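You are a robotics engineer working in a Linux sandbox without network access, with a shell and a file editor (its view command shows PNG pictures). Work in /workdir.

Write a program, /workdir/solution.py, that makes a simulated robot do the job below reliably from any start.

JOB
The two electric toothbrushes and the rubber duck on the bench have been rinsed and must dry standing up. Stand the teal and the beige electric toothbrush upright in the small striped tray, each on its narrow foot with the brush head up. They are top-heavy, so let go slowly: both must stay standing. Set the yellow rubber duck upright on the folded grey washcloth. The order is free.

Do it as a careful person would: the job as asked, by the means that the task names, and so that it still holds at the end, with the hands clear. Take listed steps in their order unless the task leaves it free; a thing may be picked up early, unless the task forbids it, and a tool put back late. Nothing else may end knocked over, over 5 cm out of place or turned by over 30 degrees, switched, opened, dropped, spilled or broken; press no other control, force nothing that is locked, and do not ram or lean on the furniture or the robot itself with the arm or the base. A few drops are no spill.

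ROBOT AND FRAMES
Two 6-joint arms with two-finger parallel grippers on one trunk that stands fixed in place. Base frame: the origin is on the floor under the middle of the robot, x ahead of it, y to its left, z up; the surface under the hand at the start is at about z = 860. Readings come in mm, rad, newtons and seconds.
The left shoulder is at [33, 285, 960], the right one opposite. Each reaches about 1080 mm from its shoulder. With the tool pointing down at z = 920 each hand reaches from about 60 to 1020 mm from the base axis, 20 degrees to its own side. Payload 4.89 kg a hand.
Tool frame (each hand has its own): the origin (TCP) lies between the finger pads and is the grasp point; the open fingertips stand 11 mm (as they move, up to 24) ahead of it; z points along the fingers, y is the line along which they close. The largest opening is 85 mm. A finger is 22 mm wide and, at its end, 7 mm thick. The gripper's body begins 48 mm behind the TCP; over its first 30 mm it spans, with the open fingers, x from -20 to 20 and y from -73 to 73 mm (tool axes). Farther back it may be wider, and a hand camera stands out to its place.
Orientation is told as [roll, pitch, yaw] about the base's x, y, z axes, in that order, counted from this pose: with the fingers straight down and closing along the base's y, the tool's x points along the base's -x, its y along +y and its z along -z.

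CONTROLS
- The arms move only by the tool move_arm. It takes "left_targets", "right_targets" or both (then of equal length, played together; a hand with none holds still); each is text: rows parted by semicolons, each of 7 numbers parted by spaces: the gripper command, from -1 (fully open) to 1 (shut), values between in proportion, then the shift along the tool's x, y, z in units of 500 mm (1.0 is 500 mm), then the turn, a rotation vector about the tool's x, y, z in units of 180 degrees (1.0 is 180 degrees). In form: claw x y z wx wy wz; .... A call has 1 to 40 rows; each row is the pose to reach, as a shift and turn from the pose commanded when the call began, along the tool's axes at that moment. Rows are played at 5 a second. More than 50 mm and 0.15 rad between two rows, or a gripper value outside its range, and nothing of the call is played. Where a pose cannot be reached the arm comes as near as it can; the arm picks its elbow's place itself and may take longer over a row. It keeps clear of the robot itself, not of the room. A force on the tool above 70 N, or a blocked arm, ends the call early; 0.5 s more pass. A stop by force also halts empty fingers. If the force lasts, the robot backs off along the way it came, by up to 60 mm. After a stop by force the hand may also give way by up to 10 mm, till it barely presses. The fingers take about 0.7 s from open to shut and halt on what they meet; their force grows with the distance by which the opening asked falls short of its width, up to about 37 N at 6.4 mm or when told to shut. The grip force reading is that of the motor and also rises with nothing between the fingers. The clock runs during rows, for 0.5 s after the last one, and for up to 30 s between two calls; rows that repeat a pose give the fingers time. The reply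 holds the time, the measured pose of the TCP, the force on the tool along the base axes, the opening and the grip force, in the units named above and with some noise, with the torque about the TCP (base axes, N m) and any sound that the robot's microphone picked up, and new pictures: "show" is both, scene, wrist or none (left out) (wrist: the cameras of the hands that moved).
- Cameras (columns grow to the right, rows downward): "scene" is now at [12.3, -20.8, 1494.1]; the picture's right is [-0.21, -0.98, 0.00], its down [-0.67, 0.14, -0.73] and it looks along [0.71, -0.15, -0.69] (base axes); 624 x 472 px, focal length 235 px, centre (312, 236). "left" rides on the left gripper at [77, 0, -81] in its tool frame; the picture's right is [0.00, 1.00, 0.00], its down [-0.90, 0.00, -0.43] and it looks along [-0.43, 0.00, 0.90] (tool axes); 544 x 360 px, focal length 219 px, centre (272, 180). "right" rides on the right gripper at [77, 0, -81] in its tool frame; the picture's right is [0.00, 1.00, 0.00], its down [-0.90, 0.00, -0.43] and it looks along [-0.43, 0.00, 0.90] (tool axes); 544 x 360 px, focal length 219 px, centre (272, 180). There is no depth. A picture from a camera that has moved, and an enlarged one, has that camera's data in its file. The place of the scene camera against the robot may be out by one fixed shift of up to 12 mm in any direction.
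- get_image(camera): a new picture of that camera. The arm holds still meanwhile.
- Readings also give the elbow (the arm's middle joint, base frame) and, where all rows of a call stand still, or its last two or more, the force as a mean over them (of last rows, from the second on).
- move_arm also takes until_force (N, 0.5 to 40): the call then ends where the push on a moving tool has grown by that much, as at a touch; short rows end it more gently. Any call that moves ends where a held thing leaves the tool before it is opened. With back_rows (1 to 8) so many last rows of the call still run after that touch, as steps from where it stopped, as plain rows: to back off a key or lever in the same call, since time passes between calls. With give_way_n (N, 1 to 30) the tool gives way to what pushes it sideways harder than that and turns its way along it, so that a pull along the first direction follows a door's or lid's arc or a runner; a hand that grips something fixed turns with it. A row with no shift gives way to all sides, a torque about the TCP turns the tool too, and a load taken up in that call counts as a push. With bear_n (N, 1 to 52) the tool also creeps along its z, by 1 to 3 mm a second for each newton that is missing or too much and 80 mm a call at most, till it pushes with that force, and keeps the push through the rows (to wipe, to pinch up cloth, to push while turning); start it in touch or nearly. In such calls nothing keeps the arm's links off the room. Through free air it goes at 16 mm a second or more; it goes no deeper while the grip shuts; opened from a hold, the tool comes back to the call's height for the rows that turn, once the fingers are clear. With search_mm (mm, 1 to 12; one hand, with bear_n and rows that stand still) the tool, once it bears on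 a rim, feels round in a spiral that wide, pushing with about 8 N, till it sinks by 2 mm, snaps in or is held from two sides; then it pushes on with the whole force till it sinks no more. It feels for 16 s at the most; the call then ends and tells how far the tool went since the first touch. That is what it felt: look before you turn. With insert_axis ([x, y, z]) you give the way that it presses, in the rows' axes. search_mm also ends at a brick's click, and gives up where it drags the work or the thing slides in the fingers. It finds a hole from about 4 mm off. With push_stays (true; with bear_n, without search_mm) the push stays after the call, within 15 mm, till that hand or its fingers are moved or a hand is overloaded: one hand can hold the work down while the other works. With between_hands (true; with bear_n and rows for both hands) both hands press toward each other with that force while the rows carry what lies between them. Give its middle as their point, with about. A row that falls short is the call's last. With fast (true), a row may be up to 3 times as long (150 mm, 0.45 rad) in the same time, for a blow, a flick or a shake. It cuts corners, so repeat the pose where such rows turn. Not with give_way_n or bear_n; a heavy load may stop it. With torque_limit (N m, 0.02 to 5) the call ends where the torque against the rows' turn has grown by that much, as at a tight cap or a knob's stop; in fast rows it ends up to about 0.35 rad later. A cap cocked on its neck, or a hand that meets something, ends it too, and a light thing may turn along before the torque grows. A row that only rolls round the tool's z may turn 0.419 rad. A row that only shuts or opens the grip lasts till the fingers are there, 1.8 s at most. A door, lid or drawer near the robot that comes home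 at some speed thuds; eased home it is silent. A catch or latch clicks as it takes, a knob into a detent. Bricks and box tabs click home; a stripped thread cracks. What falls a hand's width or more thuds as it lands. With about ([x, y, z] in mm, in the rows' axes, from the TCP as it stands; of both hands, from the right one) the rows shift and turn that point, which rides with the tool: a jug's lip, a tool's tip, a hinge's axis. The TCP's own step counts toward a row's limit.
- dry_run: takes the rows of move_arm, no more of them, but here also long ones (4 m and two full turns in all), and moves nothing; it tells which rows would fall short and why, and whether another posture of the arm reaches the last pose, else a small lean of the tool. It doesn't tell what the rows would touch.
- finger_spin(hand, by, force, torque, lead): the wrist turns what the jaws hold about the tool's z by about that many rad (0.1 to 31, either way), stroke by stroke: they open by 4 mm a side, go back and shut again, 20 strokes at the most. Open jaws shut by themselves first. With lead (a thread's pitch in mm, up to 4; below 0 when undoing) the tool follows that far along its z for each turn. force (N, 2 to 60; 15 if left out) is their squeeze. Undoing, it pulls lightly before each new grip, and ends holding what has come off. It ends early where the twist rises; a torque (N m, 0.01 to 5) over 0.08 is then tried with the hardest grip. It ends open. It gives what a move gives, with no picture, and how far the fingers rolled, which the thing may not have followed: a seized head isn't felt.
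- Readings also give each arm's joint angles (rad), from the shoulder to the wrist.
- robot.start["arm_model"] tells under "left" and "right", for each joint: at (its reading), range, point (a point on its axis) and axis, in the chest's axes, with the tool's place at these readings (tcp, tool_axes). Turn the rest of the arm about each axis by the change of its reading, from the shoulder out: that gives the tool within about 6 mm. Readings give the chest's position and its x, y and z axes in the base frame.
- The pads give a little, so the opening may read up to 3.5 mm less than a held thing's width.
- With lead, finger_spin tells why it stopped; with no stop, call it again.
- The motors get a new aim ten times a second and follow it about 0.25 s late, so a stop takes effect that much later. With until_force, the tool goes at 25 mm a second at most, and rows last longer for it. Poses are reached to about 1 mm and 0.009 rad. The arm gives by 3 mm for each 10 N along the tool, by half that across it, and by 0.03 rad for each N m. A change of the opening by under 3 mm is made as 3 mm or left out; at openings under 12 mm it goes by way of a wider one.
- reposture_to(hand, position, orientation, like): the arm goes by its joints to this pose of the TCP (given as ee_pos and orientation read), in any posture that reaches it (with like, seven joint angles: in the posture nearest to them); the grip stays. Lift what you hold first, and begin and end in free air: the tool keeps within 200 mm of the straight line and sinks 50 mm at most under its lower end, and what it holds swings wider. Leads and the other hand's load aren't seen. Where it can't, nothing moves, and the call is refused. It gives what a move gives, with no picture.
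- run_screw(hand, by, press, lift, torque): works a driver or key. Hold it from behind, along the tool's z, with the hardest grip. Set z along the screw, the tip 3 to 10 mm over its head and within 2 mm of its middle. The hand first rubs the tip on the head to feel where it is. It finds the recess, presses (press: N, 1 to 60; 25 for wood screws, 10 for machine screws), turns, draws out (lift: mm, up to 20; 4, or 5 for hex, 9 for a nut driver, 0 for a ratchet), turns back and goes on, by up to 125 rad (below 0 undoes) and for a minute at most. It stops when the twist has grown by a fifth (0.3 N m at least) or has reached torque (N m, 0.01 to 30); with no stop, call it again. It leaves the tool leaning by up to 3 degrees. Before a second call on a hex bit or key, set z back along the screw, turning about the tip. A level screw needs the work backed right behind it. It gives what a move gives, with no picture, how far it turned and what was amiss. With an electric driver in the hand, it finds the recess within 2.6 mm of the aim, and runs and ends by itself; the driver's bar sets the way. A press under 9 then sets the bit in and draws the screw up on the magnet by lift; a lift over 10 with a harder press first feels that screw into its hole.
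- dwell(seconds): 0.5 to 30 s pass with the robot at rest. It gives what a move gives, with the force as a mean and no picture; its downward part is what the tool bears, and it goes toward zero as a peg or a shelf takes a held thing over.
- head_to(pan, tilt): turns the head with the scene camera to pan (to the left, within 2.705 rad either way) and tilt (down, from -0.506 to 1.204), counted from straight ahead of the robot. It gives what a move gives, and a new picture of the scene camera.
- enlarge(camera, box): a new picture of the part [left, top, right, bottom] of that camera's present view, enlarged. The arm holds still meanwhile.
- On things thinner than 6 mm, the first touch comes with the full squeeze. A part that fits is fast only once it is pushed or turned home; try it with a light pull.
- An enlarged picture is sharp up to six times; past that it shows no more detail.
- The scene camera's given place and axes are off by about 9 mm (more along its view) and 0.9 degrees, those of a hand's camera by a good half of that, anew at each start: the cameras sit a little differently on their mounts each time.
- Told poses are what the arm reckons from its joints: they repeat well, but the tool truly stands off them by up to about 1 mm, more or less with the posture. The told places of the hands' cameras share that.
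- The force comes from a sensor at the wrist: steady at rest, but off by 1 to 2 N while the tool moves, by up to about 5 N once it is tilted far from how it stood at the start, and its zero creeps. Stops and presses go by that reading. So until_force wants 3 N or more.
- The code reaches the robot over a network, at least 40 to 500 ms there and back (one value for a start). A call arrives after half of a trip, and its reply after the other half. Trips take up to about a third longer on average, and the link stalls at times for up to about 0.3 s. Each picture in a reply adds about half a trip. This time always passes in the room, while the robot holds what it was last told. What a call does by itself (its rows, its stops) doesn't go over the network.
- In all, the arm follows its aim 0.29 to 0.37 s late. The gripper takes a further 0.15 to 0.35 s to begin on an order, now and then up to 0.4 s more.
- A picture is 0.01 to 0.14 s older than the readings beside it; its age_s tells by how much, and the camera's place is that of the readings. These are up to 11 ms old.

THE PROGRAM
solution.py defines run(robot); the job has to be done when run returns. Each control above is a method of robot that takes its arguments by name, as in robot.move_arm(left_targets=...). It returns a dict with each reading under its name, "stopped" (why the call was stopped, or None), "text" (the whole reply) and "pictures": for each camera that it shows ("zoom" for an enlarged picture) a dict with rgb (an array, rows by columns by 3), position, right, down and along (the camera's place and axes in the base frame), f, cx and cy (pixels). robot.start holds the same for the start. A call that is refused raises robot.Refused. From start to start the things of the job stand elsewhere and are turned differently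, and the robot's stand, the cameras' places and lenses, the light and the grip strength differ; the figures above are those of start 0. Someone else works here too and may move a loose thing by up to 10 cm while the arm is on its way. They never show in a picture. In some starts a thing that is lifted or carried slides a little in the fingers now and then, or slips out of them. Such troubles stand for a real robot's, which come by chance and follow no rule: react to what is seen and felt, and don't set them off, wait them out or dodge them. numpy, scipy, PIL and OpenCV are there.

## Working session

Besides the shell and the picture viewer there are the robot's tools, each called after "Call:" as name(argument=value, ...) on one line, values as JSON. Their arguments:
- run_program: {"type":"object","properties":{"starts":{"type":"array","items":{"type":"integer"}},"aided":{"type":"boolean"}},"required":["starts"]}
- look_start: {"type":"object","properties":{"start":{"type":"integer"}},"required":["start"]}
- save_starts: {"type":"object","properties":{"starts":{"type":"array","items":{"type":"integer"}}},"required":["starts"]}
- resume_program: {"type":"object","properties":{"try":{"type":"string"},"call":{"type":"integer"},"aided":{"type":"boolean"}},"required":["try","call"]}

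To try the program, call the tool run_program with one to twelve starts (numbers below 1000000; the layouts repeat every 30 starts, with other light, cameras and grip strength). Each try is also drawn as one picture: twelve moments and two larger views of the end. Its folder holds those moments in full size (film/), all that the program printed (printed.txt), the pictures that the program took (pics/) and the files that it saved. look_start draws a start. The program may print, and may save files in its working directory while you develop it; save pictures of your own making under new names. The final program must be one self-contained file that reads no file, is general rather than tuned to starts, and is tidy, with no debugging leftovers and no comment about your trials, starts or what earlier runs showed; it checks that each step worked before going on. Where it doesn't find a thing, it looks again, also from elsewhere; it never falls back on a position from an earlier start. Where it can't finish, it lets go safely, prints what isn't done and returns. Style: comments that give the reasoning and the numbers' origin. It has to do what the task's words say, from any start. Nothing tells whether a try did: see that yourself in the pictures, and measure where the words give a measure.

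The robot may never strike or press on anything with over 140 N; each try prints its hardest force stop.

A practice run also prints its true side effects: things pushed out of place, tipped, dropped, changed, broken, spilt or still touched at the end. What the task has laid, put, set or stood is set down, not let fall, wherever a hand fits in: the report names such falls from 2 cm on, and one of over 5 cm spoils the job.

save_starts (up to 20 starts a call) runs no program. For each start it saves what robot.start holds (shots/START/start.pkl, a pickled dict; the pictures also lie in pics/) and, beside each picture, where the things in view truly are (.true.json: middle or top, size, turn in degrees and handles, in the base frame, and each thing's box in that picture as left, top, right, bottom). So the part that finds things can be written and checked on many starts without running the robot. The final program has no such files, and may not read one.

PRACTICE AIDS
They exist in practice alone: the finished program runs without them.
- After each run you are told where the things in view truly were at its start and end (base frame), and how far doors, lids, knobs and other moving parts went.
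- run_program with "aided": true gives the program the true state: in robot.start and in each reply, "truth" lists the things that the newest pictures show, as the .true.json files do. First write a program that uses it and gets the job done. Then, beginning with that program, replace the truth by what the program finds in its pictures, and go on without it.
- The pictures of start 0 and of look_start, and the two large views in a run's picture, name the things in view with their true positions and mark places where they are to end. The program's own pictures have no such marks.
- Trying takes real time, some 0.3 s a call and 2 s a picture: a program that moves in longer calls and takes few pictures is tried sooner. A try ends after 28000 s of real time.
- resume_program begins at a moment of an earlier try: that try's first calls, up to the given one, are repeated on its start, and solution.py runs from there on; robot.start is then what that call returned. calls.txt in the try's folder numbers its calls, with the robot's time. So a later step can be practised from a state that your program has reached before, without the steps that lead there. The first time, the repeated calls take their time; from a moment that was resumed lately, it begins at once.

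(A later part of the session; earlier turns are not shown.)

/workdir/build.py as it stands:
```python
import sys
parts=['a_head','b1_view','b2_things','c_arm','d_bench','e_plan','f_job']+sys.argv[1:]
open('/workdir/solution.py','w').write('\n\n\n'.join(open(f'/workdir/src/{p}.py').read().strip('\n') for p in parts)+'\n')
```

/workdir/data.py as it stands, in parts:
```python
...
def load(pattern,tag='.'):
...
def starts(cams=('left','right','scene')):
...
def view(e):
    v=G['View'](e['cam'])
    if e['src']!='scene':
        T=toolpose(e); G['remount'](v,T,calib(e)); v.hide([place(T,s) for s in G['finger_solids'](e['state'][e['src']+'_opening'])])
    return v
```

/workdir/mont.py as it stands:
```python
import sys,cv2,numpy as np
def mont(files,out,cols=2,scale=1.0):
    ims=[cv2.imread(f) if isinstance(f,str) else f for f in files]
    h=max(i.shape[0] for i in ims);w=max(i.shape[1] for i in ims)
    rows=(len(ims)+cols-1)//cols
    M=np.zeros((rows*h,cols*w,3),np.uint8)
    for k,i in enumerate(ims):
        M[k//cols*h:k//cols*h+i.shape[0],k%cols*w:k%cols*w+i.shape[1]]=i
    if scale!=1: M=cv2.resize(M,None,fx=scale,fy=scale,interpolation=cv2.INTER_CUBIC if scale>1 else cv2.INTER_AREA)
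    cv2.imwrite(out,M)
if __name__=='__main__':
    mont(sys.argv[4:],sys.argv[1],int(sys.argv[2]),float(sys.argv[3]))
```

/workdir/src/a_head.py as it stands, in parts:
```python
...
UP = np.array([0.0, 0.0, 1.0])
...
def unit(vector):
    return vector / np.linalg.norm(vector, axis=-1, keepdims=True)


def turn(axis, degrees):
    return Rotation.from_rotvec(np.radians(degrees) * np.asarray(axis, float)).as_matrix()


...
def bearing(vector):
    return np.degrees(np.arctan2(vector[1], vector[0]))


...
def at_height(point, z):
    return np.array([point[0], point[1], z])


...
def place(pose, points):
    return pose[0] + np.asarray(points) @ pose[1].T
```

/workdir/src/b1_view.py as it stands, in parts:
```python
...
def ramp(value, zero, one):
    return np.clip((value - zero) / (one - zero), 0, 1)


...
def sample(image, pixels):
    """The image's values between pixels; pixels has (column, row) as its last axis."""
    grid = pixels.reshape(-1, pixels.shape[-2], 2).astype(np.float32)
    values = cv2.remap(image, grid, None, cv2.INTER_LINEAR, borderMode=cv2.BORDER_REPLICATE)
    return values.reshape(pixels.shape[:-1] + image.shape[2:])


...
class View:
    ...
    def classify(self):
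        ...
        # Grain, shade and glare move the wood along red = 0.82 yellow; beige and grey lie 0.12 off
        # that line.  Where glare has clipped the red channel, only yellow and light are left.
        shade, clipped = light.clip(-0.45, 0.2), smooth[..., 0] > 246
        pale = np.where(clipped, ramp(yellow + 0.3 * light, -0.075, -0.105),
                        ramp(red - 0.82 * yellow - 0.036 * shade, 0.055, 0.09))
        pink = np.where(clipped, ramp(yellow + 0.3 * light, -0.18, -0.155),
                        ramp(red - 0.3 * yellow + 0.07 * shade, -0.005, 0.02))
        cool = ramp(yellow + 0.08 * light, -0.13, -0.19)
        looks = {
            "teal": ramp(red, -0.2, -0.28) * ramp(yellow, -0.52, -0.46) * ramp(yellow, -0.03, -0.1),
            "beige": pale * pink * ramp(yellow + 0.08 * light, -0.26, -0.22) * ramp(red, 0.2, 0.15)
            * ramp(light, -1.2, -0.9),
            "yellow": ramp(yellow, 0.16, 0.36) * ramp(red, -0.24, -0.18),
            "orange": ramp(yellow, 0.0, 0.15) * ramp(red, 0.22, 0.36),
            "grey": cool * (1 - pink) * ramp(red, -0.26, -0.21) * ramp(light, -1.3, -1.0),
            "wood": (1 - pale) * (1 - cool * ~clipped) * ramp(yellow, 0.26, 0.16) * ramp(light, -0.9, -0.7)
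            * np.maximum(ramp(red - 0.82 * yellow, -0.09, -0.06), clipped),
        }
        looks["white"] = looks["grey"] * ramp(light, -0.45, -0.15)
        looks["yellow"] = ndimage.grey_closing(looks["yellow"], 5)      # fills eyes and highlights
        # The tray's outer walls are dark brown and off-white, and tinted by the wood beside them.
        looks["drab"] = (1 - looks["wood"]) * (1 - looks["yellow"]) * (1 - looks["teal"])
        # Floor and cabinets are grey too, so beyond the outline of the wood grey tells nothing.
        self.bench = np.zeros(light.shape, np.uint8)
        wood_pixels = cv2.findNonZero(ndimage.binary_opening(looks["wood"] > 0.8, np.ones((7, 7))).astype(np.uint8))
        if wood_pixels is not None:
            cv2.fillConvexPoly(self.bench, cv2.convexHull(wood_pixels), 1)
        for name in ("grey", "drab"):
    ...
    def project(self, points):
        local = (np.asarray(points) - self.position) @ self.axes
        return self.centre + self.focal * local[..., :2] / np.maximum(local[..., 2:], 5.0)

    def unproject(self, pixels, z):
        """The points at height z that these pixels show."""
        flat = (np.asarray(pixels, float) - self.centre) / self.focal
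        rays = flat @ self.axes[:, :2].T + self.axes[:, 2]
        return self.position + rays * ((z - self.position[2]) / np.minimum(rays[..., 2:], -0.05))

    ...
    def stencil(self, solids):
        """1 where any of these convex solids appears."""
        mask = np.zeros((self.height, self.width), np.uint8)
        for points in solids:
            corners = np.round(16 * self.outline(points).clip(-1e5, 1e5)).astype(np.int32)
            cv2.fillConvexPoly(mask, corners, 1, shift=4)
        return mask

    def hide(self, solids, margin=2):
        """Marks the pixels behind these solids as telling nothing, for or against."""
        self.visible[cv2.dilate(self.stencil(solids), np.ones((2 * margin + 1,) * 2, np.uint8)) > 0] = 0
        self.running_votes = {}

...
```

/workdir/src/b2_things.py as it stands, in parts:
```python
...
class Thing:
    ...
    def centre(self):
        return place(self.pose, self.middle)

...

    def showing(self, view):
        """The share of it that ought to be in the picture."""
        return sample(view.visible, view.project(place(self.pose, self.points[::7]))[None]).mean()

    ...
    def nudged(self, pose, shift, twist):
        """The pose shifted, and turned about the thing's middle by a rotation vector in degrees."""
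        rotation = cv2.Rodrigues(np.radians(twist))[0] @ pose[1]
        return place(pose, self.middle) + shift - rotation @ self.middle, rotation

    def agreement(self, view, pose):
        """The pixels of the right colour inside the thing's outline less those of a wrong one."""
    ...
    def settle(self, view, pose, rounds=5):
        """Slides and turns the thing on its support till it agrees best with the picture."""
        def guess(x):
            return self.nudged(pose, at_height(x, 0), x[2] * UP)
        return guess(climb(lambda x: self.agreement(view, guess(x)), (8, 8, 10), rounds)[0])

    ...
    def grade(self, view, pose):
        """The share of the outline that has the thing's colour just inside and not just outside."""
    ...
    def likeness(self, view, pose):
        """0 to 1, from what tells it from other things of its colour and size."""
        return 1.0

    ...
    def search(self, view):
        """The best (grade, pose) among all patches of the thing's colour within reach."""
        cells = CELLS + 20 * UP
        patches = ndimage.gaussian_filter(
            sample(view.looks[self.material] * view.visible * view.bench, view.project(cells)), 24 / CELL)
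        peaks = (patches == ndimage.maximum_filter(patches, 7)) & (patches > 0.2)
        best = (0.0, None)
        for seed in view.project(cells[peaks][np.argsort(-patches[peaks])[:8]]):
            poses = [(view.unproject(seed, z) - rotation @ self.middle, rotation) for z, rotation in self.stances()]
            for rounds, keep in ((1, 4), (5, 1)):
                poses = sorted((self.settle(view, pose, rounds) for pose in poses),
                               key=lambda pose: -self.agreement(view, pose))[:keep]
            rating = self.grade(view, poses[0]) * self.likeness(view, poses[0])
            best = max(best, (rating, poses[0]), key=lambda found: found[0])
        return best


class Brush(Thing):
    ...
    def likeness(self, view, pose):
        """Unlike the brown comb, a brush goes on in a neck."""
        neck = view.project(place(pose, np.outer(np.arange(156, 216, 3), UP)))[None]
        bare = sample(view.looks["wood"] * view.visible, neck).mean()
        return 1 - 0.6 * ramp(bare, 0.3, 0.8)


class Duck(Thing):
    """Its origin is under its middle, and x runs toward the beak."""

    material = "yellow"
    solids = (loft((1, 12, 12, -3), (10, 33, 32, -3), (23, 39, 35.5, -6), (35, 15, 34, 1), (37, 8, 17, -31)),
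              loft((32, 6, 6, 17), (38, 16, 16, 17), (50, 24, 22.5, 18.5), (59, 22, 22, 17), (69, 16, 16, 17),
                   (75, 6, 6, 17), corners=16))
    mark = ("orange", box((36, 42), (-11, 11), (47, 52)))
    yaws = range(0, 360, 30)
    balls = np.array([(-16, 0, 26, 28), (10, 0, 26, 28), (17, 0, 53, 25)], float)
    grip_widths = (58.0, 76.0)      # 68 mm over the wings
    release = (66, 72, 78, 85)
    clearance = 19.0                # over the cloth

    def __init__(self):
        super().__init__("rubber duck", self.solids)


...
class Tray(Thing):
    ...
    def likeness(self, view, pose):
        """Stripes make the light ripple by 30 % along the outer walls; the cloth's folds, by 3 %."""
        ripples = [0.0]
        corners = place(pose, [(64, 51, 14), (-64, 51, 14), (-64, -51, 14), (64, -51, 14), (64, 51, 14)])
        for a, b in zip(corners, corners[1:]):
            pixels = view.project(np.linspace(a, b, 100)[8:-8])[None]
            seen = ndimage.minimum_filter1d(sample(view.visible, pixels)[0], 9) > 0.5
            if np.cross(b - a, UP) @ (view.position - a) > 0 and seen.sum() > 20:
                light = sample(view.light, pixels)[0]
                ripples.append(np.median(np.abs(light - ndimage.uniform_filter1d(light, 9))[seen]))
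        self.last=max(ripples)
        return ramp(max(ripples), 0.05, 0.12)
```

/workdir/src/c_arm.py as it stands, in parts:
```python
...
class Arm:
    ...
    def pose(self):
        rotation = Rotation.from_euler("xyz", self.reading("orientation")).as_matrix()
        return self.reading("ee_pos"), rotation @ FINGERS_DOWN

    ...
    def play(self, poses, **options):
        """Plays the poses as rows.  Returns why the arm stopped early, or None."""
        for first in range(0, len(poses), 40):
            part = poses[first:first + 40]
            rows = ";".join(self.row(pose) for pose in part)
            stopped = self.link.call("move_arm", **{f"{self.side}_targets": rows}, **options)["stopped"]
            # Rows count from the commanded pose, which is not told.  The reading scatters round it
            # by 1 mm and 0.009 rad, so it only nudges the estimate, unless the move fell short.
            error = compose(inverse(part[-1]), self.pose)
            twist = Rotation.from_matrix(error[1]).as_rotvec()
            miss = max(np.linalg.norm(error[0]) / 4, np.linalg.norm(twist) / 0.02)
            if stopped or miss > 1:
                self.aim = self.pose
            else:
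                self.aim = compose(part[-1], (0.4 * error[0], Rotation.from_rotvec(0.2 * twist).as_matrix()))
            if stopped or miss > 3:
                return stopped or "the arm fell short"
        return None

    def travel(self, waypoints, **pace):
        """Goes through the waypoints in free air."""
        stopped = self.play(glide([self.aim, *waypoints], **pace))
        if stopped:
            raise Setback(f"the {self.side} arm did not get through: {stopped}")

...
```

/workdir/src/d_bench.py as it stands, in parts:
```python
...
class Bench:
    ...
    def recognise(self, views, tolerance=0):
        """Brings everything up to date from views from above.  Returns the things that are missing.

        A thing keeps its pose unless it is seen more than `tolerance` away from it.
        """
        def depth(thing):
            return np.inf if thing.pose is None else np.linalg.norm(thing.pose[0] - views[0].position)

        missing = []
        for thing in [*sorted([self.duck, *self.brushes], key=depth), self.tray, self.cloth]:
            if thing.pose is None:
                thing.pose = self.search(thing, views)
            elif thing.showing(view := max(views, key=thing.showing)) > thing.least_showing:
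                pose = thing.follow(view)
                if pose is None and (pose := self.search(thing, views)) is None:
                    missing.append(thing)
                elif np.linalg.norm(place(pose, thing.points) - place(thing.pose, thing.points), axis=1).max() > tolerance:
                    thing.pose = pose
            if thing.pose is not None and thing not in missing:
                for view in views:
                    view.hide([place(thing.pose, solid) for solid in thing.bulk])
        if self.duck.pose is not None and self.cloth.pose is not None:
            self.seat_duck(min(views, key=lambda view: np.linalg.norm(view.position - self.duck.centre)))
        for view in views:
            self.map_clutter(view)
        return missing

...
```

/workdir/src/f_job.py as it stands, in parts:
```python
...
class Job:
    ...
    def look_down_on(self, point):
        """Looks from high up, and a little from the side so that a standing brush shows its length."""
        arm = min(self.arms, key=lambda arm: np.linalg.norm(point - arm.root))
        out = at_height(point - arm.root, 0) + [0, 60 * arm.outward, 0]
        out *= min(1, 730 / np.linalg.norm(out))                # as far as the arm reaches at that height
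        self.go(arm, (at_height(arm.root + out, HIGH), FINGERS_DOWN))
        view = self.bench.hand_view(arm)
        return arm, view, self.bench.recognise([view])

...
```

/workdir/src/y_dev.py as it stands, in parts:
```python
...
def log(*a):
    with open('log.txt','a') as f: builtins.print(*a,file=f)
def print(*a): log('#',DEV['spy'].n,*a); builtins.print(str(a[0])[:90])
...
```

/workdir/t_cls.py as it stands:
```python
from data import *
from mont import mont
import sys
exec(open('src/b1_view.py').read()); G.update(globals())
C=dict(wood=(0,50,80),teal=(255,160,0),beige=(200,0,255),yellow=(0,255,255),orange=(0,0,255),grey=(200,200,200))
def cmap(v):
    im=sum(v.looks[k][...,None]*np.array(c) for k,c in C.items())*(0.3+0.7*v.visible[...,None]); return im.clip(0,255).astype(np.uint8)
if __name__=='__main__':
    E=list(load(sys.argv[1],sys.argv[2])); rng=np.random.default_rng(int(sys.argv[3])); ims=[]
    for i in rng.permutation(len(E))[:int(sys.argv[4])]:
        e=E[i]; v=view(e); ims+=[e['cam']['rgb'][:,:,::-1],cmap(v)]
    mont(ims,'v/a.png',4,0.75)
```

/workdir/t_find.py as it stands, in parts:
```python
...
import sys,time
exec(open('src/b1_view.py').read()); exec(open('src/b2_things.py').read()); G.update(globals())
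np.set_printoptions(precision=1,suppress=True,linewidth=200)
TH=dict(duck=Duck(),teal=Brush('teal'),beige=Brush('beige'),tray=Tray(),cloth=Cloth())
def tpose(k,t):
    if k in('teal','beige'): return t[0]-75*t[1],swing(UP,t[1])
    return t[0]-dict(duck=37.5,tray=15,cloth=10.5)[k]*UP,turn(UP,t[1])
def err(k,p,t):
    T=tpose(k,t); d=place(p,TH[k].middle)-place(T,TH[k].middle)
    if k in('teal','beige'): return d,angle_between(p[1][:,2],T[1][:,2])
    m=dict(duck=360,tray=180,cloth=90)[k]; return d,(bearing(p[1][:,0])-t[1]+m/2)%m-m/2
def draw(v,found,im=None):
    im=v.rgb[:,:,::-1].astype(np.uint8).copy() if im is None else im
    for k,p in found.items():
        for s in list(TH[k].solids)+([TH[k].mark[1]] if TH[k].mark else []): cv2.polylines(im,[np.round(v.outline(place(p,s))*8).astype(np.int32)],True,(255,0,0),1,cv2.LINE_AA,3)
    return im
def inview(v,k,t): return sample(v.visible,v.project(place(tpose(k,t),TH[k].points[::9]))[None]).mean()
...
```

View /workdir/v/a.png

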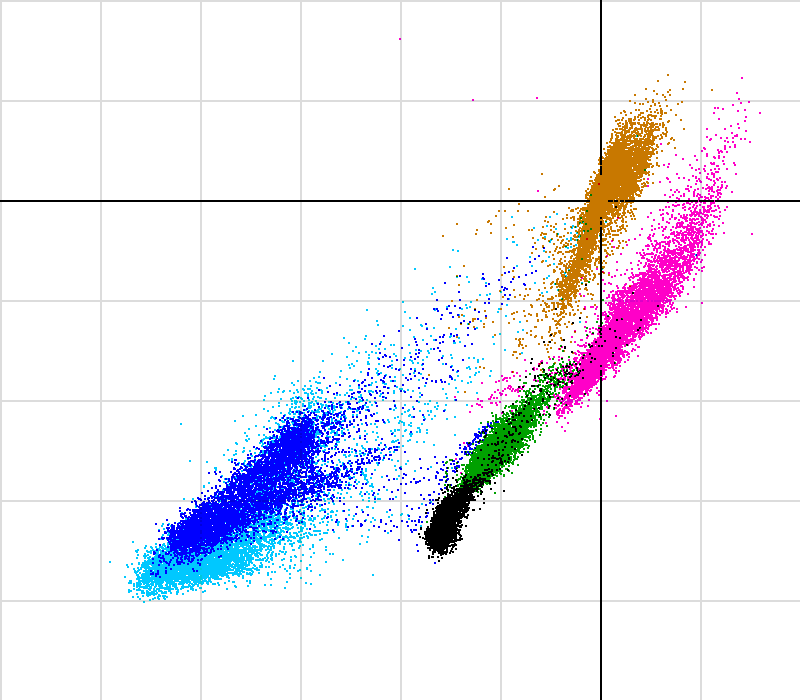

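```bash
cd /workdir; python3 - <<'EOF'
s=open('src/b1_view.py').read()
s=s.replace('''        looks = {
            "teal": ramp(red, -0.2, -0.28) * ramp(yellow, -0.52, -0.46) * ramp(yellow, -0.03, -0.1),''','''        greenish = ramp(red - 0.3 * yellow, -0.085, -0.125) * ~clipped
        looks = {
            "teal": greenish * ramp(yellow, -0.52, -0.46) * ramp(yellow, -0.02, -0.08),''')
s=s.replace("cool * (1 - pink) * ramp(red, -0.26, -0.21) *","cool * (1 - pink) * (1 - greenish) *")
open('src/b1_view.py','w').write(s)
s=open('src/b2_things.py').read()
a=s.index('        """Unlike the brown comb'); b=s.index('class Duck')
s=s[:a]+'''        """Unlike the pill box, a handle ends after 150 mm; unlike the comb, it goes on in a neck."""
        def along(material, start, end):
            pixels = view.project(place(pose, np.outer(np.arange(start, end, 3), UP)))[None]
            return np.mean(np.maximum(sample(view.looks[material], pixels), 0.5 - sample(view.visible, pixels)))
        flaws = (along("wood", 156, 216), along(self.material, 160, 195), along(self.material, -45, -20))
        return 1 - 0.6 * ramp(max(flaws), 0.3, 0.8)


'''+s[b:]
s=s.replace('''        peaks = (patches == ndimage.maximum_filter(patches, 7)) & (patches > 0.2)
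''','''        steep = unit(view.position - cells)[..., 2] > 0.45      # a flat look tells nothing of distance
        peaks = (patches == ndimage.maximum_filter(patches, 7)) & (patches > 0.2) & steep
''')
open('src/b2_things.py','w').write(s)
s=open('src/f_job.py').read()
s=s.replace("[0, 60 * arm.outward, 0]","[0, 100 * arm.outward, 0]")
open('src/f_job.py','w').write(s)
EOF
cat > t_search.py <<'EOF'
# search ratings, true and false, in scene zooms and high looks
from t_find import *
R={}
for e in itertools.chain(load(sys.argv[1],'survey|final|lost|look_down_on$'),starts(('left','right')) if len(sys.argv)>2 else ()):
    if e['name']=='scene' or (e['tag']=='lost' and e['src']!='scene'): continue
    v=view(e); iv={k:inview(v,k,e['T'][k]) if k in e['T'] else 0 for k in TH}; sc=e['src']=='scene'
    for k,th in TH.items():
        g,p=th.search(v); ok=False
        if p and k in e['W']:
            T=tpose(k,e['W'][k]); c=place(T,th.middle); d,a=err(k,p,e['W'][k])
            ok=np.linalg.norm(v.unproject(v.project(place(p,th.middle)),c[2])-c)<55 if sc else np.linalg.norm(d)<25 and (abs(a)<25 or k=='cloth')
        R.setdefault((k,sc),[]).append((iv[k],ok,g,e['file'].replace('/pics','').replace('runs/','')[:-4]))
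        if ok and g>.3: v.hide([place(p,s) for s in th.bulk])
for k,r in sorted(R.items()):
    good=sorted((round(float(x[2]*x[1]),2),x[3]) for x in r if x[0]>.9); bad=sorted((round(float(x[2]),2),x[3],round(float(x[0]),1)) for x in r if not x[1])
    print(k,len(good),'low',good[:4],'\n    false',bad[-3:])
EOF
python3 t_search.py 'runs/00[78]*' 1
```

```text
('beige', False) 19 low [(0.75, 'shots/6/000_left'), (0.92, 'shots/22/000_right'), (0.92, 'shots/4/000_right'), (0.93, 'shots/24/000_right')] 
    false [(0.53, '008_start3/070_left', 0.5), (0.61, 'shots/26/000_right', 0.3), (0.62, 'shots/21/000_right', 0.2)]
('beige', True) 52 low [(0.33, '007_start10/118_zoom'), (0.45, '007_start10/065_zoom'), (0.54, '007_start8/005_zoom'), (0.81, '007_start16/006_zoom')] 
    false [(0.49, '007_start9/006_zoom', 0.0), (0.49, '007_start9/107_zoom', 0.0), (0.49, '007_start9/109_zoom', 0.0)]
('cloth', False) 30 low [(0.0, '008_start0/082_right'), (0.87, 'shots/18/000_right'), (0.87, 'shots/5/000_right'), (0.89, 'shots/6/000_left')] 
    false [(0.78, 'shots/4/000_left', 0.0), (0.87, '008_start0/082_right', 1.0), (0.87, 'shots/12/000_left', 0.0)]
('cloth', True) 38 low [(0.81, '007_start21/110_zoom'), (0.93, '007_start21/019_zoom'), (0.95, '007_start21/006_zoom'), (0.96, '007_start6/116_zoom')] 
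    false [(0.37, '008_start0/032_zoom', 0.0), (0.37, '008_start0/112_zoom', 0.0), (0.37, '008_start0/144_zoom', 0.0)]
('duck', False) 49 low [(0.0, '008_start0/082_right'), (0.0, '008_start3/036_right'), (0.86, 'shots/2/000_right'), (0.87, 'shots/22/000_right')] 
    false [(0.75, '008_start3/036_right', 0.9), (0.76, '008_start0/082_right', 1.0), (1.0, 'shots/12/000_left', 0.3)]
('duck', True) 45 low [(0.7, '007_start8/098_zoom'), (0.74, '007_start21/110_zoom'), (0.8, '007_start16/005_zoom'), (0.81, '007_start16/097_zoom')] 
    false [(0.22, '008_start3/067_zoom', 0.0), (0.22, '008_start3/101_zoom', 0.0), (0.22, '008_start3/132_zoom', 0.0)]
('teal', False) 43 low [(0.0, '008_start3/104_left'), (0.0, '008_start3/112_left'), (0.0, '008_start3/120_left'), (0.0, '008_start3/128_left')] 
    false [(0.57, '008_start3/142_left', 1.0), (0.57, 'shots/5/000_right', 0.0), (0.62, 'shots/20/000_right', 0.0)]
('teal', True) 38 low [(0.0, '007_start16/096_zoom'), (0.0, '007_start8/097_zoom'), (0.74, '008_start3/117_zoom'), (0.76, '008_start3/146_zoom')] 
    false [(0.29, '007_start10/066_zoom', 0.0), (0.39, '007_start8/097_zoom', 1.0), (0.49, '007_start16/096_zoom', 1.0)]
('tray', False) 57 low [(0.0, '008_start0/036_left'), (0.0, '008_start0/056_left'), (0.0, '008_start3/112_left'), (0.0, '008_start3/120_left')] 
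    false [(0.19, 'shots/7/000_left', 1.0), (0.7, 'shots/17/000_right', 0.8), (0.71, 'shots/29/000_right', 0.2)]
('tray', True) 38 low [(0.0, '007_start8/097_zoom'), (0.83, '007_start16/096_zoom'), (0.84, '008_start3/146_zoom'), (0.86, '007_start3/078_zoom')] 
    false [(0.0, '008_start3/133_zoom', 0.3), (0.0, '008_start3/140_zoom', 0.3), (0.0, '008_start3/147_zoom', 0.3)]
```

```bash
cd /workdir; cat > t1.py <<'EOF'
from t_find import *
from t_cls import cmap
ims=[]
for f,k in [('008_start3/pics/104','teal'),('007_start16/pics/096','teal'),('007_start8/pics/097','teal'),('007_start10/pics/118','beige'),('007_start10/pics/065','beige'),('007_start8/pics/005','beige')]:
    e=[e for e in load('runs/'+f.split('/')[0]) if f in e['file']][0]
    v=view(e); th=TH[k]; g,p=th.search(v); T=tpose(k,e['T'][k]); q=th.settle(v,T); print(f,round(g,2),round(th.grade(v,p),2),'| true',round(th.grade(v,q),2),round(th.likeness(v,q),2),round(th.agreement(v,q)),round(th.agreement(v,p)))
    c=tuple(v.project(place(T,th.middle)).astype(float))
    ims+=[cv2.getRectSubPix(i,(150,150),c) for i in(v.rgb[:,:,::-1].astype(np.uint8),draw(v,{k:p},cmap(v)))]
mont(ims,'v/a.png',6,2)
R={}
for e in itertools.chain(load('runs/00[78]*','hover|stage|_over$|look_down_on$|deliver$'),starts(('left','right'))):
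    v=view(e); sm=cv2.GaussianBlur(v.rgb,(0,0),.9); L=np.log(sm+8); F=np.dstack([L[...,0]-L[...,1],L[...,1]-L[...,2],L[...,1]])
    m=(F[...,0]>0.05)&(F[...,0]<0.4)&(F[...,1]>0.22)&(F[...,1]<0.75)&(sm[...,1]>80)&(sm[...,0]<250); F=F-np.median(F[m],0)
    for k in('tray','cloth'):
        if k in e['T'] and inview(v,k,e['T'][k])>.5:
            x=F[(v.stencil([place(tpose(k,e['T'][k]),TH[k].solids[0])])*v.visible*v.looks['grey'])>.7]
            if len(x)>500: R.setdefault(k,[]).append(np.median(x,0))
np.set_printoptions(precision=3)
for k,r in R.items():
    r=np.array(r); print(k,len(r),[np.percentile(c,[0,5,50,95,100]) for c in(r[:,0],r[:,1],r[:,0]+r[:,1]+.1*r[:,2])])
EOF
python3 t1.py
```

```text
008_start3/pics/104 0.54 0.73 | true 0.88 0.4 1596 425
007_start16/pics/096 0.49 0.49 | true 0.83 1.0 1906 276
007_start8/pics/097 0.39 0.39 | true 0.93 1.0 1920 1213
007_start10/pics/118 0.31 0.77 | true 0.81 1.0 1595 1130
007_start10/pics/065 0.45 0.96 | true 0.96 0.43 1411 1368
007_start8/pics/005 0.67 0.67 | true 0.72 1.0 821 778
cloth 75 [array([-0.164, -0.161, -0.151, -0.118, -0.105]), array([-0.342, -0.338, -0.316, -0.257, -0.242]), array([-0.529, -0.519, -0.5  , -0.439, -0.4  ])]
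tray 130 [array([-0.13 , -0.115, -0.101, -0.076, -0.064]), array([-0.279, -0.266, -0.245, -0.201, -0.161]), array([-0.4  , -0.381, -0.359, -0.303, -0.256])]
```

View /workdir/v/a.png

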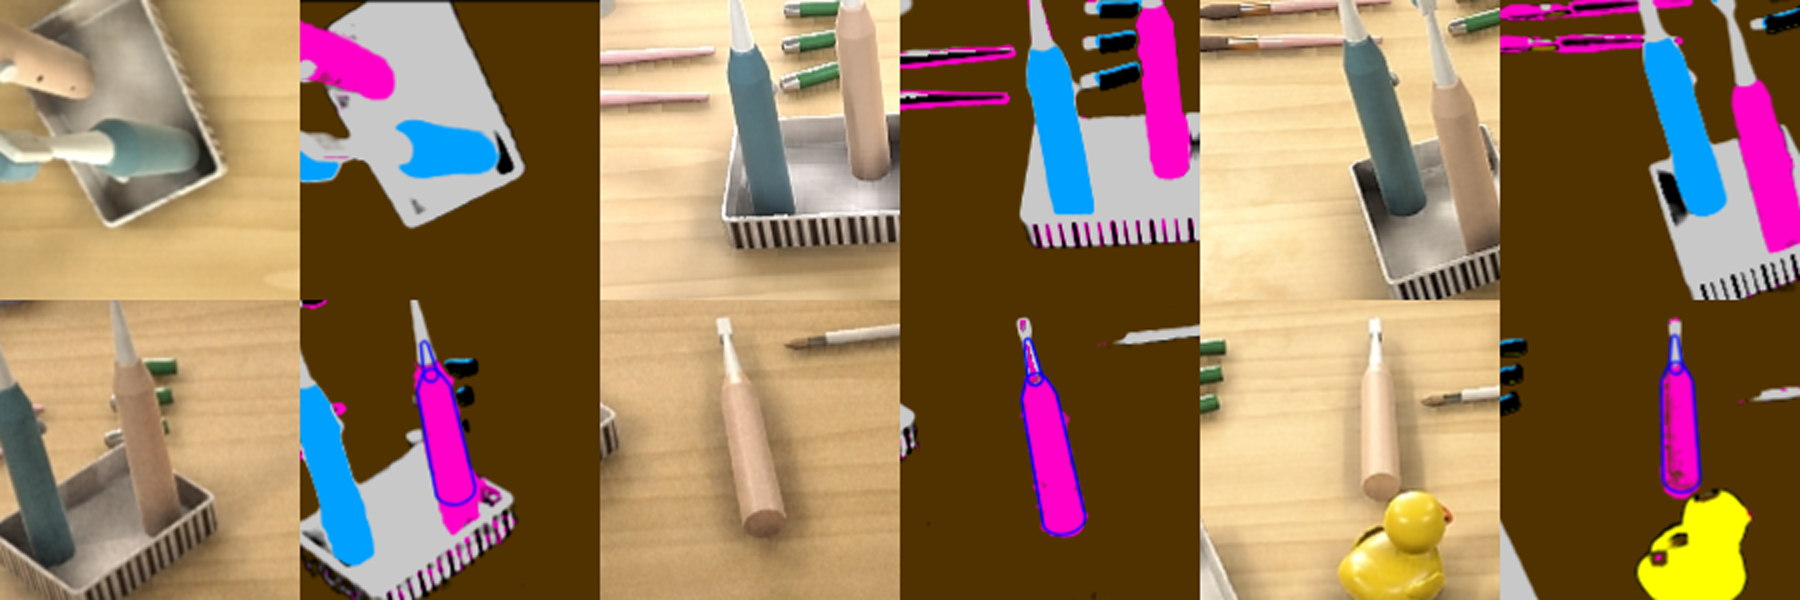

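```bash
cd /workdir; python3 - <<'EOF'
s=open('src/b1_view.py').read()
s=s.replace('''        looks["yellow"] = ndimage''','''        looks["warm grey"] = looks["grey"] * ramp(red + yellow + 0.1 * light, -0.44, -0.38)     # tray, not cloth
        looks["yellow"] = ndimage''')
open('src/b1_view.py','w').write(s)
s=open('src/b2_things.py').read()
a=s.index('        def along(material'); b=s.index('class Duck')
s=s[:a]+'''        telling = view.visible * (1 - view.stencil([place(pose, self.solids[0])]))
        across = unit(np.cross(pose[1][:, 2], pose[0] - view.position))

        def share(material, start, end, beside=0):
            points = place(pose, np.outer(np.arange(start, end, 3), UP))
            pixels = view.project(np.stack([points - beside * across, points + beside * across]))
            return np.where(sample(telling, pixels) > 0.5, sample(view.looks[material], pixels), 0.5).mean()
        flaws = (share("wood", 156, 216), share(self.material, 165, 200, 11), share(self.material, -45, -20))
        return 1 - 0.6 * ramp(max(flaws), 0.3, 0.8)


'''+s[b:]
s=s.replace("[:8]]):","[:20]]):")
s=s.replace('''        def guess(x):
            return self.nudged(pose, at_height(x, 0), x[2] * UP)
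''','''        centre = place(pose, self.middle)
        lengthwise = turn(UP, bearing(view.unproject(view.project(centre + pose[1][:, 2]), centre[2]) - centre))

        def guess(x):
            return self.nudged(pose, lengthwise @ at_height(x, 0), x[2] * UP)
''')
s=s.replace('''        self.last=max(ripples)
        return ramp(max(ripples), 0.05, 0.12)
''','''        # From straight above no outer wall shows, and only its warmer grey is left to go by.
        mouth = view.stencil([place(pose, self.mark[1])]) * view.visible
        warm = np.sum(mouth * view.looks["warm grey"]) / (mouth.sum() + 1)
        return max(ramp(max(ripples), 0.05, 0.12), 0.85 * ramp(warm, 0.4, 0.7))
''')
open('src/b2_things.py','w').write(s)
EOF
time python3 t_search.py 'runs/00[78]*' 1
```

```text
('beige', False) 19 low [(0.74, 'shots/6/000_left'), (0.91, 'shots/22/000_right'), (0.92, 'shots/24/000_right'), (0.93, 'shots/4/000_right')] 
    false [(0.35, '008_start0/115_left', 0.5), (0.53, '008_start3/070_left', 0.5), (0.58, 'shots/26/000_right', 0.3)]
('beige', True) 52 low [(0.59, '007_start8/005_zoom'), (0.77, '007_start8/097_zoom'), (0.79, '007_start9/108_zoom'), (0.8, '007_start10/118_zoom')] 
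    false [(0.48, '007_start9/107_zoom', 0.0), (0.48, '007_start9/109_zoom', 0.0), (0.49, '007_start9/006_zoom', 0.0)]
('cloth', False) 30 low [(0.0, '008_start0/082_right'), (0.87, 'shots/18/000_right'), (0.87, 'shots/5/000_right'), (0.91, 'shots/6/000_left')] 
    false [(0.75, '008_start0/036_left', 0.1), (0.87, '008_start0/082_right', 1.0), (0.87, 'shots/12/000_left', 0.0)]
('cloth', True) 38 low [(0.8, '007_start21/110_zoom'), (0.93, '007_start21/019_zoom'), (0.94, '008_start0/080_zoom'), (0.95, '007_start21/006_zoom')] 
    false [(0.37, '008_start0/032_zoom', 0.0), (0.37, '008_start0/112_zoom', 0.0), (0.37, '008_start0/144_zoom', 0.0)]
('duck', False) 49 low [(0.0, '008_start0/082_right'), (0.0, '008_start3/036_right'), (0.85, 'shots/5/000_right'), (0.87, 'shots/22/000_right')] 
    false [(0.81, '008_start0/082_right', 1.0), (0.92, 'shots/17/000_right', 0.8), (1.0, 'shots/12/000_left', 0.3)]
('duck', True) 45 low [(0.68, '007_start8/098_zoom'), (0.74, '007_start21/110_zoom'), (0.78, '007_start16/097_zoom'), (0.8, '007_start16/005_zoom')] 
    false [(0.2, '008_start3/033_zoom', 0.0), (0.22, '008_start3/125_zoom', 0.0), (0.22, '008_start3/139_zoom', 0.0)]
('teal', False) 43 low [(0.67, '008_start3/142_left'), (0.68, '008_start3/104_left'), (0.68, '008_start3/112_left'), (0.68, '008_start3/120_left')] 
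    false [(0.43, '008_start3/009_right', 0.1), (0.56, 'shots/20/000_right', 0.0), (0.57, 'shots/5/000_right', 0.0)]
('teal', True) 38 low [(0.84, '008_start0/144_zoom'), (0.85, '007_start16/096_zoom'), (0.87, '007_start3/078_zoom'), (0.87, '008_start3/109_zoom')] 
    false [(0.28, '008_start3/147_zoom', 0.0), (0.29, '008_start3/118_zoom', 0.0), (0.3, '008_start3/034_zoom', 0.0)]
('tray', False) 57 low [(0.62, 'shots/23/000_right'), (0.64, 'shots/27/000_right'), (0.71, 'shots/0/000_right'), (0.71, 'shots/4/000_right')] 
    false [(0.33, 'shots/28/000_right', 0.0), (0.72, 'shots/17/000_right', 0.8), (0.74, 'shots/29/000_right', 0.2)]
('tray', True) 38 low [(0.81, '007_start3/078_zoom'), (0.82, '008_start3/101_zoom'), (0.86, '008_start3/067_zoom'), (0.87, '008_start3/117_zoom')] 
    false [(0.36, '007_start9/023_zoom', 0.0), (0.38, '007_start9/006_zoom', 0.0), (0.39, '007_start10/119_zoom', 0.0)]
real	3m9.033s
user	3m8.769s
sys	0m0.120s
```

```bash
cd /workdir; python3 - <<'EOF'
s=open('src/b2_things.py').read()
s=s.replace('''    def showing(self, view):
        """The share of it that ought to be in the picture."""
        return sample(view.visible, view.project(place(self.pose, self.points[::7]))[None]).mean()''','''    def showing(self, view, pose=None):
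        """The share of it that ought to be in the picture."""
        return sample(view.visible, view.project(place(pose or self.pose, self.points[::7]))[None]).mean()''')
s=s.replace('''            rating = self.grade(view, poses[0]) * self.likeness(view, poses[0])
''','''            rating = self.grade(view, poses[0]) * self.likeness(view, poses[0])
            rating *= ramp(self.showing(view, poses[0]), self.least_showing - 0.4, self.least_showing)
''')
open('src/b2_things.py','w').write(s)
s=open('src/d_bench.py').read()
s=s.replace('''                if pose is None and (pose := self.search(thing, views)) is None:
                    missing''','''                if pose is None or thing.likeness(view, pose) < 0.5:
                    pose = self.search(thing, views)
                if pose is None:
                    missing''')
open('src/d_bench.py','w').write(s)
s=open('src/c_arm.py').read()
s=s.replace('''f"the {self.side} arm did not get through: {stopped}"''','''stopped.split(";")[0]''')
s=s.replace('stopped or "the arm fell short"','stopped or f"the {self.side} arm fell short"')
open('src/c_arm.py','w').write(s)
EOF
python3 build.py y_dev
```

```text
(no output)
```

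Call:
run_program(starts=[36,37,38,39,42,45], aided=true)

```text
start 36: the program ran to its end; ended at 222 s after 155 calls; force stops 0; side effects: none; picture: runs/009_start36/film.png
truly, at the start (base frame, mm): electric toothbrush middle [804.0, -80.0, 877.0], turned 90.0 degrees; trinket tray top [613.0, -43.0, 864.0], turned -90.0 degrees; electric toothbrush middle [761.0, 235.0, 877.0], turned 90.0 degrees; rubber duck middle [646.0, -232.0, 898.0], turned 82.0 degrees; folded washcloth middle [733.0, -437.0, 870.0], turned 82.0 degrees; striped tray middle [613.0, -43.0, 875.0], turned -90.0 degrees; makeup brush middle [845.0, 241.0, 866.0], turned 88.0 degrees; rechargeable battery middle [855.0, 80.0, 867.0], turned 110.0 degrees; toothbrush head middle [872.0, 235.0, 880.0], turned 90.0 degrees
truly, at the end (base frame, mm): electric toothbrush middle [662.0, -162.0, 877.0], turned 92.0 degrees; trinket tray top [613.0, -43.0, 864.0], turned -90.0 degrees; electric toothbrush middle [591.0, -9.0, 939.0], turned 50.0 degrees; rubber duck middle [736.0, -438.0, 919.0], turned 82.0 degrees; folded washcloth middle [733.0, -437.0, 870.0], turned 82.0 degrees
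truly, parts that move: nails drawer slides from 0 (shut) to 285 (open) mm: 0 at the start, 0 to 0 on the way, 0 at the end; dental drawer slides from 0 (shut) to 285 (open) mm: 0 at the start, 0 to 0 on the way, 0 at the end; uv start key slides from 0 (shut) to 2 (open) mm: -0 at the start, -0 to -0 on the way, -0 at the end; nail lamp key slides from 0 (shut) to 2 (open) mm: -0 at the start, -0 to -0 on the way, -0 at the end; sunday lid turns from 0 (shut) to 120 (open) degrees: -0 at the start, -0 to -0 on the way, -0 at the end; saturday lid turns from 0 (shut) to 120 (open) degrees: -0 at the start, -0 to -0 on the way, -0 at the end; friday lid turns from 0 (shut) to 120 (open) degrees: -0 at the start, -0 to -0 on the way, -0 at the end; thursday lid turns from 0 (shut) to 120 (open) degrees: -0 at the start, -0 to -0 on the way, -0 at the end
Setback: the beige toothbrush has moved.
Setback: the beige toothbrush has moved.
Setback: the beige toothbrush has moved.
Setback: the beige toothbrush has moved.
Setback: the beige toothbrush has moved.
Setback: the beige toothbrush has moved.
Not done: the beige toothbrush does not stand on the striped tray.

start 37: the program ran to its end; ended at 203 s after 110 calls; force stops 0; side effects: none; picture: runs/009_start37/film.png
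truly, at the start (base frame, mm): electric toothbrush middle [704.0, 20.0, 877.0], turned 90.0 degrees; trinket tray top [588.0, 172.0, 864.0], turned 123.0 degrees; electric toothbrush middle [661.0, 335.0, 877.0], turned 90.0 degrees; rubber duck middle [549.0, -73.0, 898.0], turned -52.0 degrees; folded washcloth middle [622.0, -442.0, 870.0], turned 47.0 degrees; striped tray middle [588.0, 172.0, 875.0], turned 123.0 degrees; press-on nail stand middle [755.0, -250.0, 872.0], turned 90.0 degrees; rechargeable battery middle [755.0, 180.0, 867.0], turned 110.0 degrees; makeup brush middle [745.0, 341.0, 866.0], turned 88.0 degrees; gel brush middle [755.0, -88.0, 865.0], turned 96.0 degrees; toothbrush head middle [772.0, 335.0, 880.0], turned 90.0 degrees; rechargeable battery middle [800.0, 180.0, 867.0], turned 100.0 degrees; makeup brush middle [795.0, 341.0, 866.0], turned 93.0 degrees; press-on nail stand middle [835.0, -250.0, 872.0], turned 90.0 degrees; gel polish pot middle [845.0, -130.0, 869.0], turned 90.0 degrees
truly, at the end (base frame, mm): electric toothbrush middle [588.0, 134.0, 939.0], turned 29.0 degrees; trinket tray top [588.0, 172.0, 864.0], turned 123.0 degrees; electric toothbrush middle [587.0, 217.0, 939.0], turned 49.0 degrees; rubber duck middle [627.0, -443.0, 919.0], turned -50.0 degrees; folded washcloth middle [622.0, -442.0, 870.0], turned 47.0 degrees; toothbrush head middle [588.0, 216.0, 1050.0], turned 49.0 degrees
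truly, parts that move: nails drawer slides from 0 (shut) to 285 (open) mm: 0 at the start, 0 to 0 on the way, 0 at the end; dental drawer slides from 0 (shut) to 285 (open) mm: 0 at the start, 0 to 0 on the way, 0 at the end; uv start key slides from 0 (shut) to 2 (open) mm: -0 at the start, -0 to -0 on the way, -0 at the end; sunday lid turns from 0 (shut) to 120 (open) degrees: -0 at the start, -0 to -0 on the way, -0 at the end; saturday lid turns from 0 (shut) to 120 (open) degrees: -0 at the start, -0 to -0 on the way, -0 at the end
Setback: stopped in row 3 (right hand): the held thing left the tool.
Setback: the fingers met something beside the rubber duck.

start 38: the program ran to its end; ended at 302 s after 190 calls; force stops 0; side effects: none; picture: runs/009_start38/film.png
truly, at the start (base frame, mm): electric toothbrush middle [804.0, 20.0, 877.0], turned 90.0 degrees; trinket tray top [622.0, 182.0, 864.0], turned -159.0 degrees; electric toothbrush middle [761.0, 335.0, 877.0], turned 90.0 degrees; rubber duck middle [632.0, 9.0, 898.0], turned -53.0 degrees; folded washcloth middle [614.0, -138.0, 870.0], turned -37.0 degrees; striped tray middle [622.0, 182.0, 875.0], turned -159.0 degrees; makeup brush middle [845.0, 341.0, 866.0], turned 88.0 degrees; toothbrush head middle [872.0, 335.0, 880.0], turned 90.0 degrees; rechargeable battery middle [855.0, 180.0, 867.0], turned 110.0 degrees; makeup brush middle [895.0, 341.0, 866.0], turned 93.0 degrees; rechargeable battery middle [900.0, 180.0, 867.0], turned 100.0 degrees; fizzy tablet middle [895.0, 470.0, 863.0], turned 90.0 degrees; press-on nail stand middle [855.0, -250.0, 872.0], turned 90.0 degrees
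truly, at the end (base frame, mm): electric toothbrush middle [598.0, 150.0, 939.0], turned -144.0 degrees; trinket tray top [622.0, 183.0, 864.0], turned -160.0 degrees; electric toothbrush middle [647.0, 215.0, 939.0], turned 52.0 degrees; rubber duck middle [606.0, -138.0, 919.0], turned -52.0 degrees; folded washcloth middle [614.0, -138.0, 870.0], turned -37.0 degrees
truly, parts that move: nails drawer slides from 0 (shut) to 285 (open) mm: 0 at the start, 0 to 0 on the way, 0 at the end; sunday lid turns from 0 (shut) to 120 (open) degrees: -0 at the start, -0 to -0 on the way, -0 at the end; saturday lid turns from 0 (shut) to 120 (open) degrees: -0 at the start, -0 to -0 on the way, -0 at the end; friday lid turns from 0 (shut) to 120 (open) degrees: -0 at the start, -0 to -0 on the way, -0 at the end; thursday lid turns from 0 (shut) to 120 (open) degrees: -0 at the start, -0 to -0 on the way, -0 at the end; toothbrush power key slides from 0 (shut) to 2 (open) mm: -0 at the start, -0 to -0 on the way, -0 at the end
Setback: the rubber duck is not where it was.
Setback: the striped tray is out of sight.
Setback: the striped tray is out of sight.
Setback: stopped in row 4 (left hand): the held thing left the tool.
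Setback: the striped tray is out of sight.

start 39: the program ran to its end; ended at 174 s after 106 calls; force stops 0; side effects: none; picture: runs/009_start39/film.png
truly, at the start (base frame, mm): electric toothbrush middle [804.0, 20.0, 877.0], turned 90.0 degrees; trinket tray top [673.0, 197.0, 864.0], turned 15.0 degrees; electric toothbrush middle [761.0, 335.0, 877.0], turned 90.0 degrees; rubber duck middle [778.0, -105.0, 898.0], turned 0.0 degrees; folded washcloth middle [710.0, -317.0, 870.0], turned 33.0 degrees; striped tray middle [673.0, 197.0, 875.0], turned 15.0 degrees; makeup brush middle [845.0, 341.0, 866.0], turned 88.0 degrees; toothbrush head middle [872.0, 335.0, 880.0], turned 90.0 degrees; makeup brush middle [895.0, 341.0, 866.0], turned 93.0 degrees; rechargeable battery middle [855.0, 180.0, 867.0], turned 110.0 degrees; fizzy tablet middle [895.0, 470.0, 863.0], turned 90.0 degrees; rechargeable battery middle [900.0, 180.0, 867.0], turned 100.0 degrees; fizzy tablet middle [895.0, 510.0, 863.0], turned 90.0 degrees; press-on nail stand middle [855.0, -250.0, 872.0], turned 90.0 degrees; sunday lid middle [849.0, 597.0, 888.0], turned to -0.0 degrees (shut 0.0, open 120.0); fizzy tablet middle [935.0, 470.0, 863.0], turned 90.0 degrees
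truly, at the end (base frame, mm): electric toothbrush middle [643.0, 167.0, 939.0], turned 50.0 degrees; trinket tray top [673.0, 197.0, 864.0], turned 15.0 degrees; electric toothbrush middle [702.0, 228.0, 939.0], turned 30.0 degrees; rubber duck middle [710.0, -322.0, 919.0], turned 0.0 degrees; folded washcloth middle [710.0, -317.0, 870.0], turned 33.0 degrees
truly, parts that move: sunday lid turns from 0 (shut) to 120 (open) degrees: -0 at the start, -0 to -0 on the way, -0 at the end; nail lamp key slides from 0 (shut) to 2 (open) mm: -0 at the start, -0 to -0 on the way, -0 at the end; nails drawer slides from 0 (shut) to 285 (open) mm: 0 at the start, 0 to 0 on the way, 0 at the end; toothbrush power key slides from 0 (shut) to 2 (open) mm: 0.2 at the start, -0 to 0.2 on the way, -0 at the end; dental drawer slides from 0 (shut) to 285 (open) mm: 0 at the start, 0 to 0 on the way, 0 at the end; uv start key slides from 0 (shut) to 2 (open) mm: -0 at the start, -0 to -0 on the way, -0 at the end; saturday lid turns from 0 (shut) to 120 (open) degrees: -0 at the start, -0 to -0 on the way, -0 at the end; friday lid turns from 0 (shut) to 120 (open) degrees: -0 at the start, -0 to -0 on the way, -0 at the end

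start 42: the program ran to its end; ended at 175 s after 119 calls; force stops 0; side effects: none; picture: runs/009_start42/film.png
truly, at the start (base frame, mm): electric toothbrush middle [704.0, 20.0, 877.0], turned 90.0 degrees; trinket tray top [610.0, 183.0, 864.0], turned -56.0 degrees; electric toothbrush middle [661.0, 335.0, 877.0], turned 90.0 degrees; rubber duck middle [616.0, -95.0, 898.0], turned -17.0 degrees; folded washcloth middle [571.0, -287.0, 870.0], turned -172.0 degrees; striped tray middle [610.0, 183.0, 875.0], turned -56.0 degrees; press-on nail stand middle [755.0, -250.0, 872.0], turned 90.0 degrees; rechargeable battery middle [755.0, 180.0, 867.0], turned 110.0 degrees; makeup brush middle [745.0, 341.0, 866.0], turned 88.0 degrees; toothbrush head middle [772.0, 335.0, 880.0], turned 90.0 degrees; gel brush middle [755.0, -88.0, 865.0], turned 96.0 degrees; rechargeable battery middle [800.0, 180.0, 867.0], turned 100.0 degrees; press-on nail stand middle [835.0, -250.0, 872.0], turned 90.0 degrees; makeup brush middle [795.0, 341.0, 866.0], turned 93.0 degrees; toothbrush middle [755.0, -450.0, 868.0], turned 92.0 degrees; gel polish pot middle [845.0, -130.0, 869.0], turned 90.0 degrees
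truly, at the end (base frame, mm): electric toothbrush middle [609.0, 145.0, 939.0], turned 50.0 degrees; trinket tray top [610.0, 183.0, 864.0], turned -57.0 degrees; electric toothbrush middle [608.0, 226.0, 939.0], turned 45.0 degrees; rubber duck middle [562.0, -281.0, 919.0], turned -6.0 degrees; folded washcloth middle [571.0, -287.0, 870.0], turned -172.0 degrees; toothbrush head middle [608.0, 225.0, 1050.0], turned 45.0 degrees
truly, parts that move: nail lamp key slides from 0 (shut) to 2 (open) mm: -0 at the start, -0 to -0 on the way, -0 at the end; nails drawer slides from 0 (shut) to 285 (open) mm: 0 at the start, 0 to 0 on the way, 0 at the end; dental drawer slides from 0 (shut) to 285 (open) mm: 0 at the start, 0 to 0 on the way, 0 at the end; sunday lid turns from 0 (shut) to 120 (open) degrees: -0 at the start, -0 to -0 on the way, -0 at the end; saturday lid turns from 0 (shut) to 120 (open) degrees: -0 at the start, -0 to -0 on the way, -0 at the end
Setback: the rubber duck slipped out.
Setback: stopped in row 3 (left hand): the held thing left the tool.
Setback: stopped in row 3 (left hand): the held thing left the tool.

start 45: the program ran to its end; ended at 251 s after 153 calls; force stops 0; side effects: none; picture: runs/009_start45/film.png
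truly, at the start (base frame, mm): electric toothbrush middle [754.0, -30.0, 877.0], turned 90.0 degrees; trinket tray top [627.0, 86.0, 864.0], turned 3.0 degrees; electric toothbrush middle [711.0, 285.0, 877.0], turned 90.0 degrees; rubber duck middle [681.0, -118.0, 898.0], turned -137.0 degrees; folded washcloth middle [710.0, -351.0, 870.0], turned -173.0 degrees; makeup brush middle [795.0, 292.0, 866.0], turned 88.0 degrees; toothbrush head middle [822.0, 285.0, 880.0], turned 90.0 degrees; striped tray middle [627.0, 86.0, 875.0], turned 3.0 degrees; rechargeable battery middle [805.0, 131.0, 867.0], turned 110.0 degrees; makeup brush middle [845.0, 292.0, 866.0], turned 93.0 degrees; rechargeable battery middle [850.0, 131.0, 867.0], turned 100.0 degrees; fizzy tablet middle [845.0, 420.0, 863.0], turned 90.0 degrees; press-on nail stand middle [805.0, -300.0, 872.0], turned 90.0 degrees; dosing cup middle [925.0, 320.0, 888.0], turned 90.0 degrees; rechargeable battery middle [895.0, 131.0, 867.0], turned 90.0 degrees; fizzy tablet middle [845.0, 460.0, 863.0], turned 90.0 degrees
truly, at the end (base frame, mm): electric toothbrush middle [594.0, 62.0, 939.0], turned 129.0 degrees; trinket tray top [627.0, 86.0, 864.0], turned 3.0 degrees; electric toothbrush middle [660.0, 112.0, 939.0], turned 43.0 degrees; rubber duck middle [710.0, -346.0, 919.0], turned -123.0 degrees; folded washcloth middle [710.0, -351.0, 870.0], turned -173.0 degrees
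truly, parts that move: nail lamp key slides from 0 (shut) to 2 (open) mm: -0 at the start, -0 to -0 on the way, -0 at the end; nails drawer slides from 0 (shut) to 285 (open) mm: 0 at the start, 0 to 0 on the way, 0 at the end; uv start key slides from 0 (shut) to 2 (open) mm: -0 at the start, -0 to -0 on the way, -0 at the end; toothbrush power key slides from 0 (shut) to 2 (open) mm: 0.1 at the start, -0 to 0.1 on the way, -0 at the end; sunday lid turns from 0 (shut) to 120 (open) degrees: -0 at the start, -0 to -0 on the way, -0 at the end; saturday lid turns from 0 (shut) to 120 (open) degrees: -0 at the start, -0 to -0 on the way, -0 at the end; friday lid turns from 0 (shut) to 120 (open) degrees: -0 at the start, -0 to -0 on the way, -0 at the end; thursday lid turns from 0 (shut) to 120 (open) degrees: -0 at the start, -0 to -0 on the way, -0 at the end
Setback: the rubber duck is not where it was.
Setback: stopped in row 3 (right hand): the held thing left the tool.
Setback: the rubber duck slipped out.
Setback: stopped in row 4 (left hand): the held thing left the tool.
```

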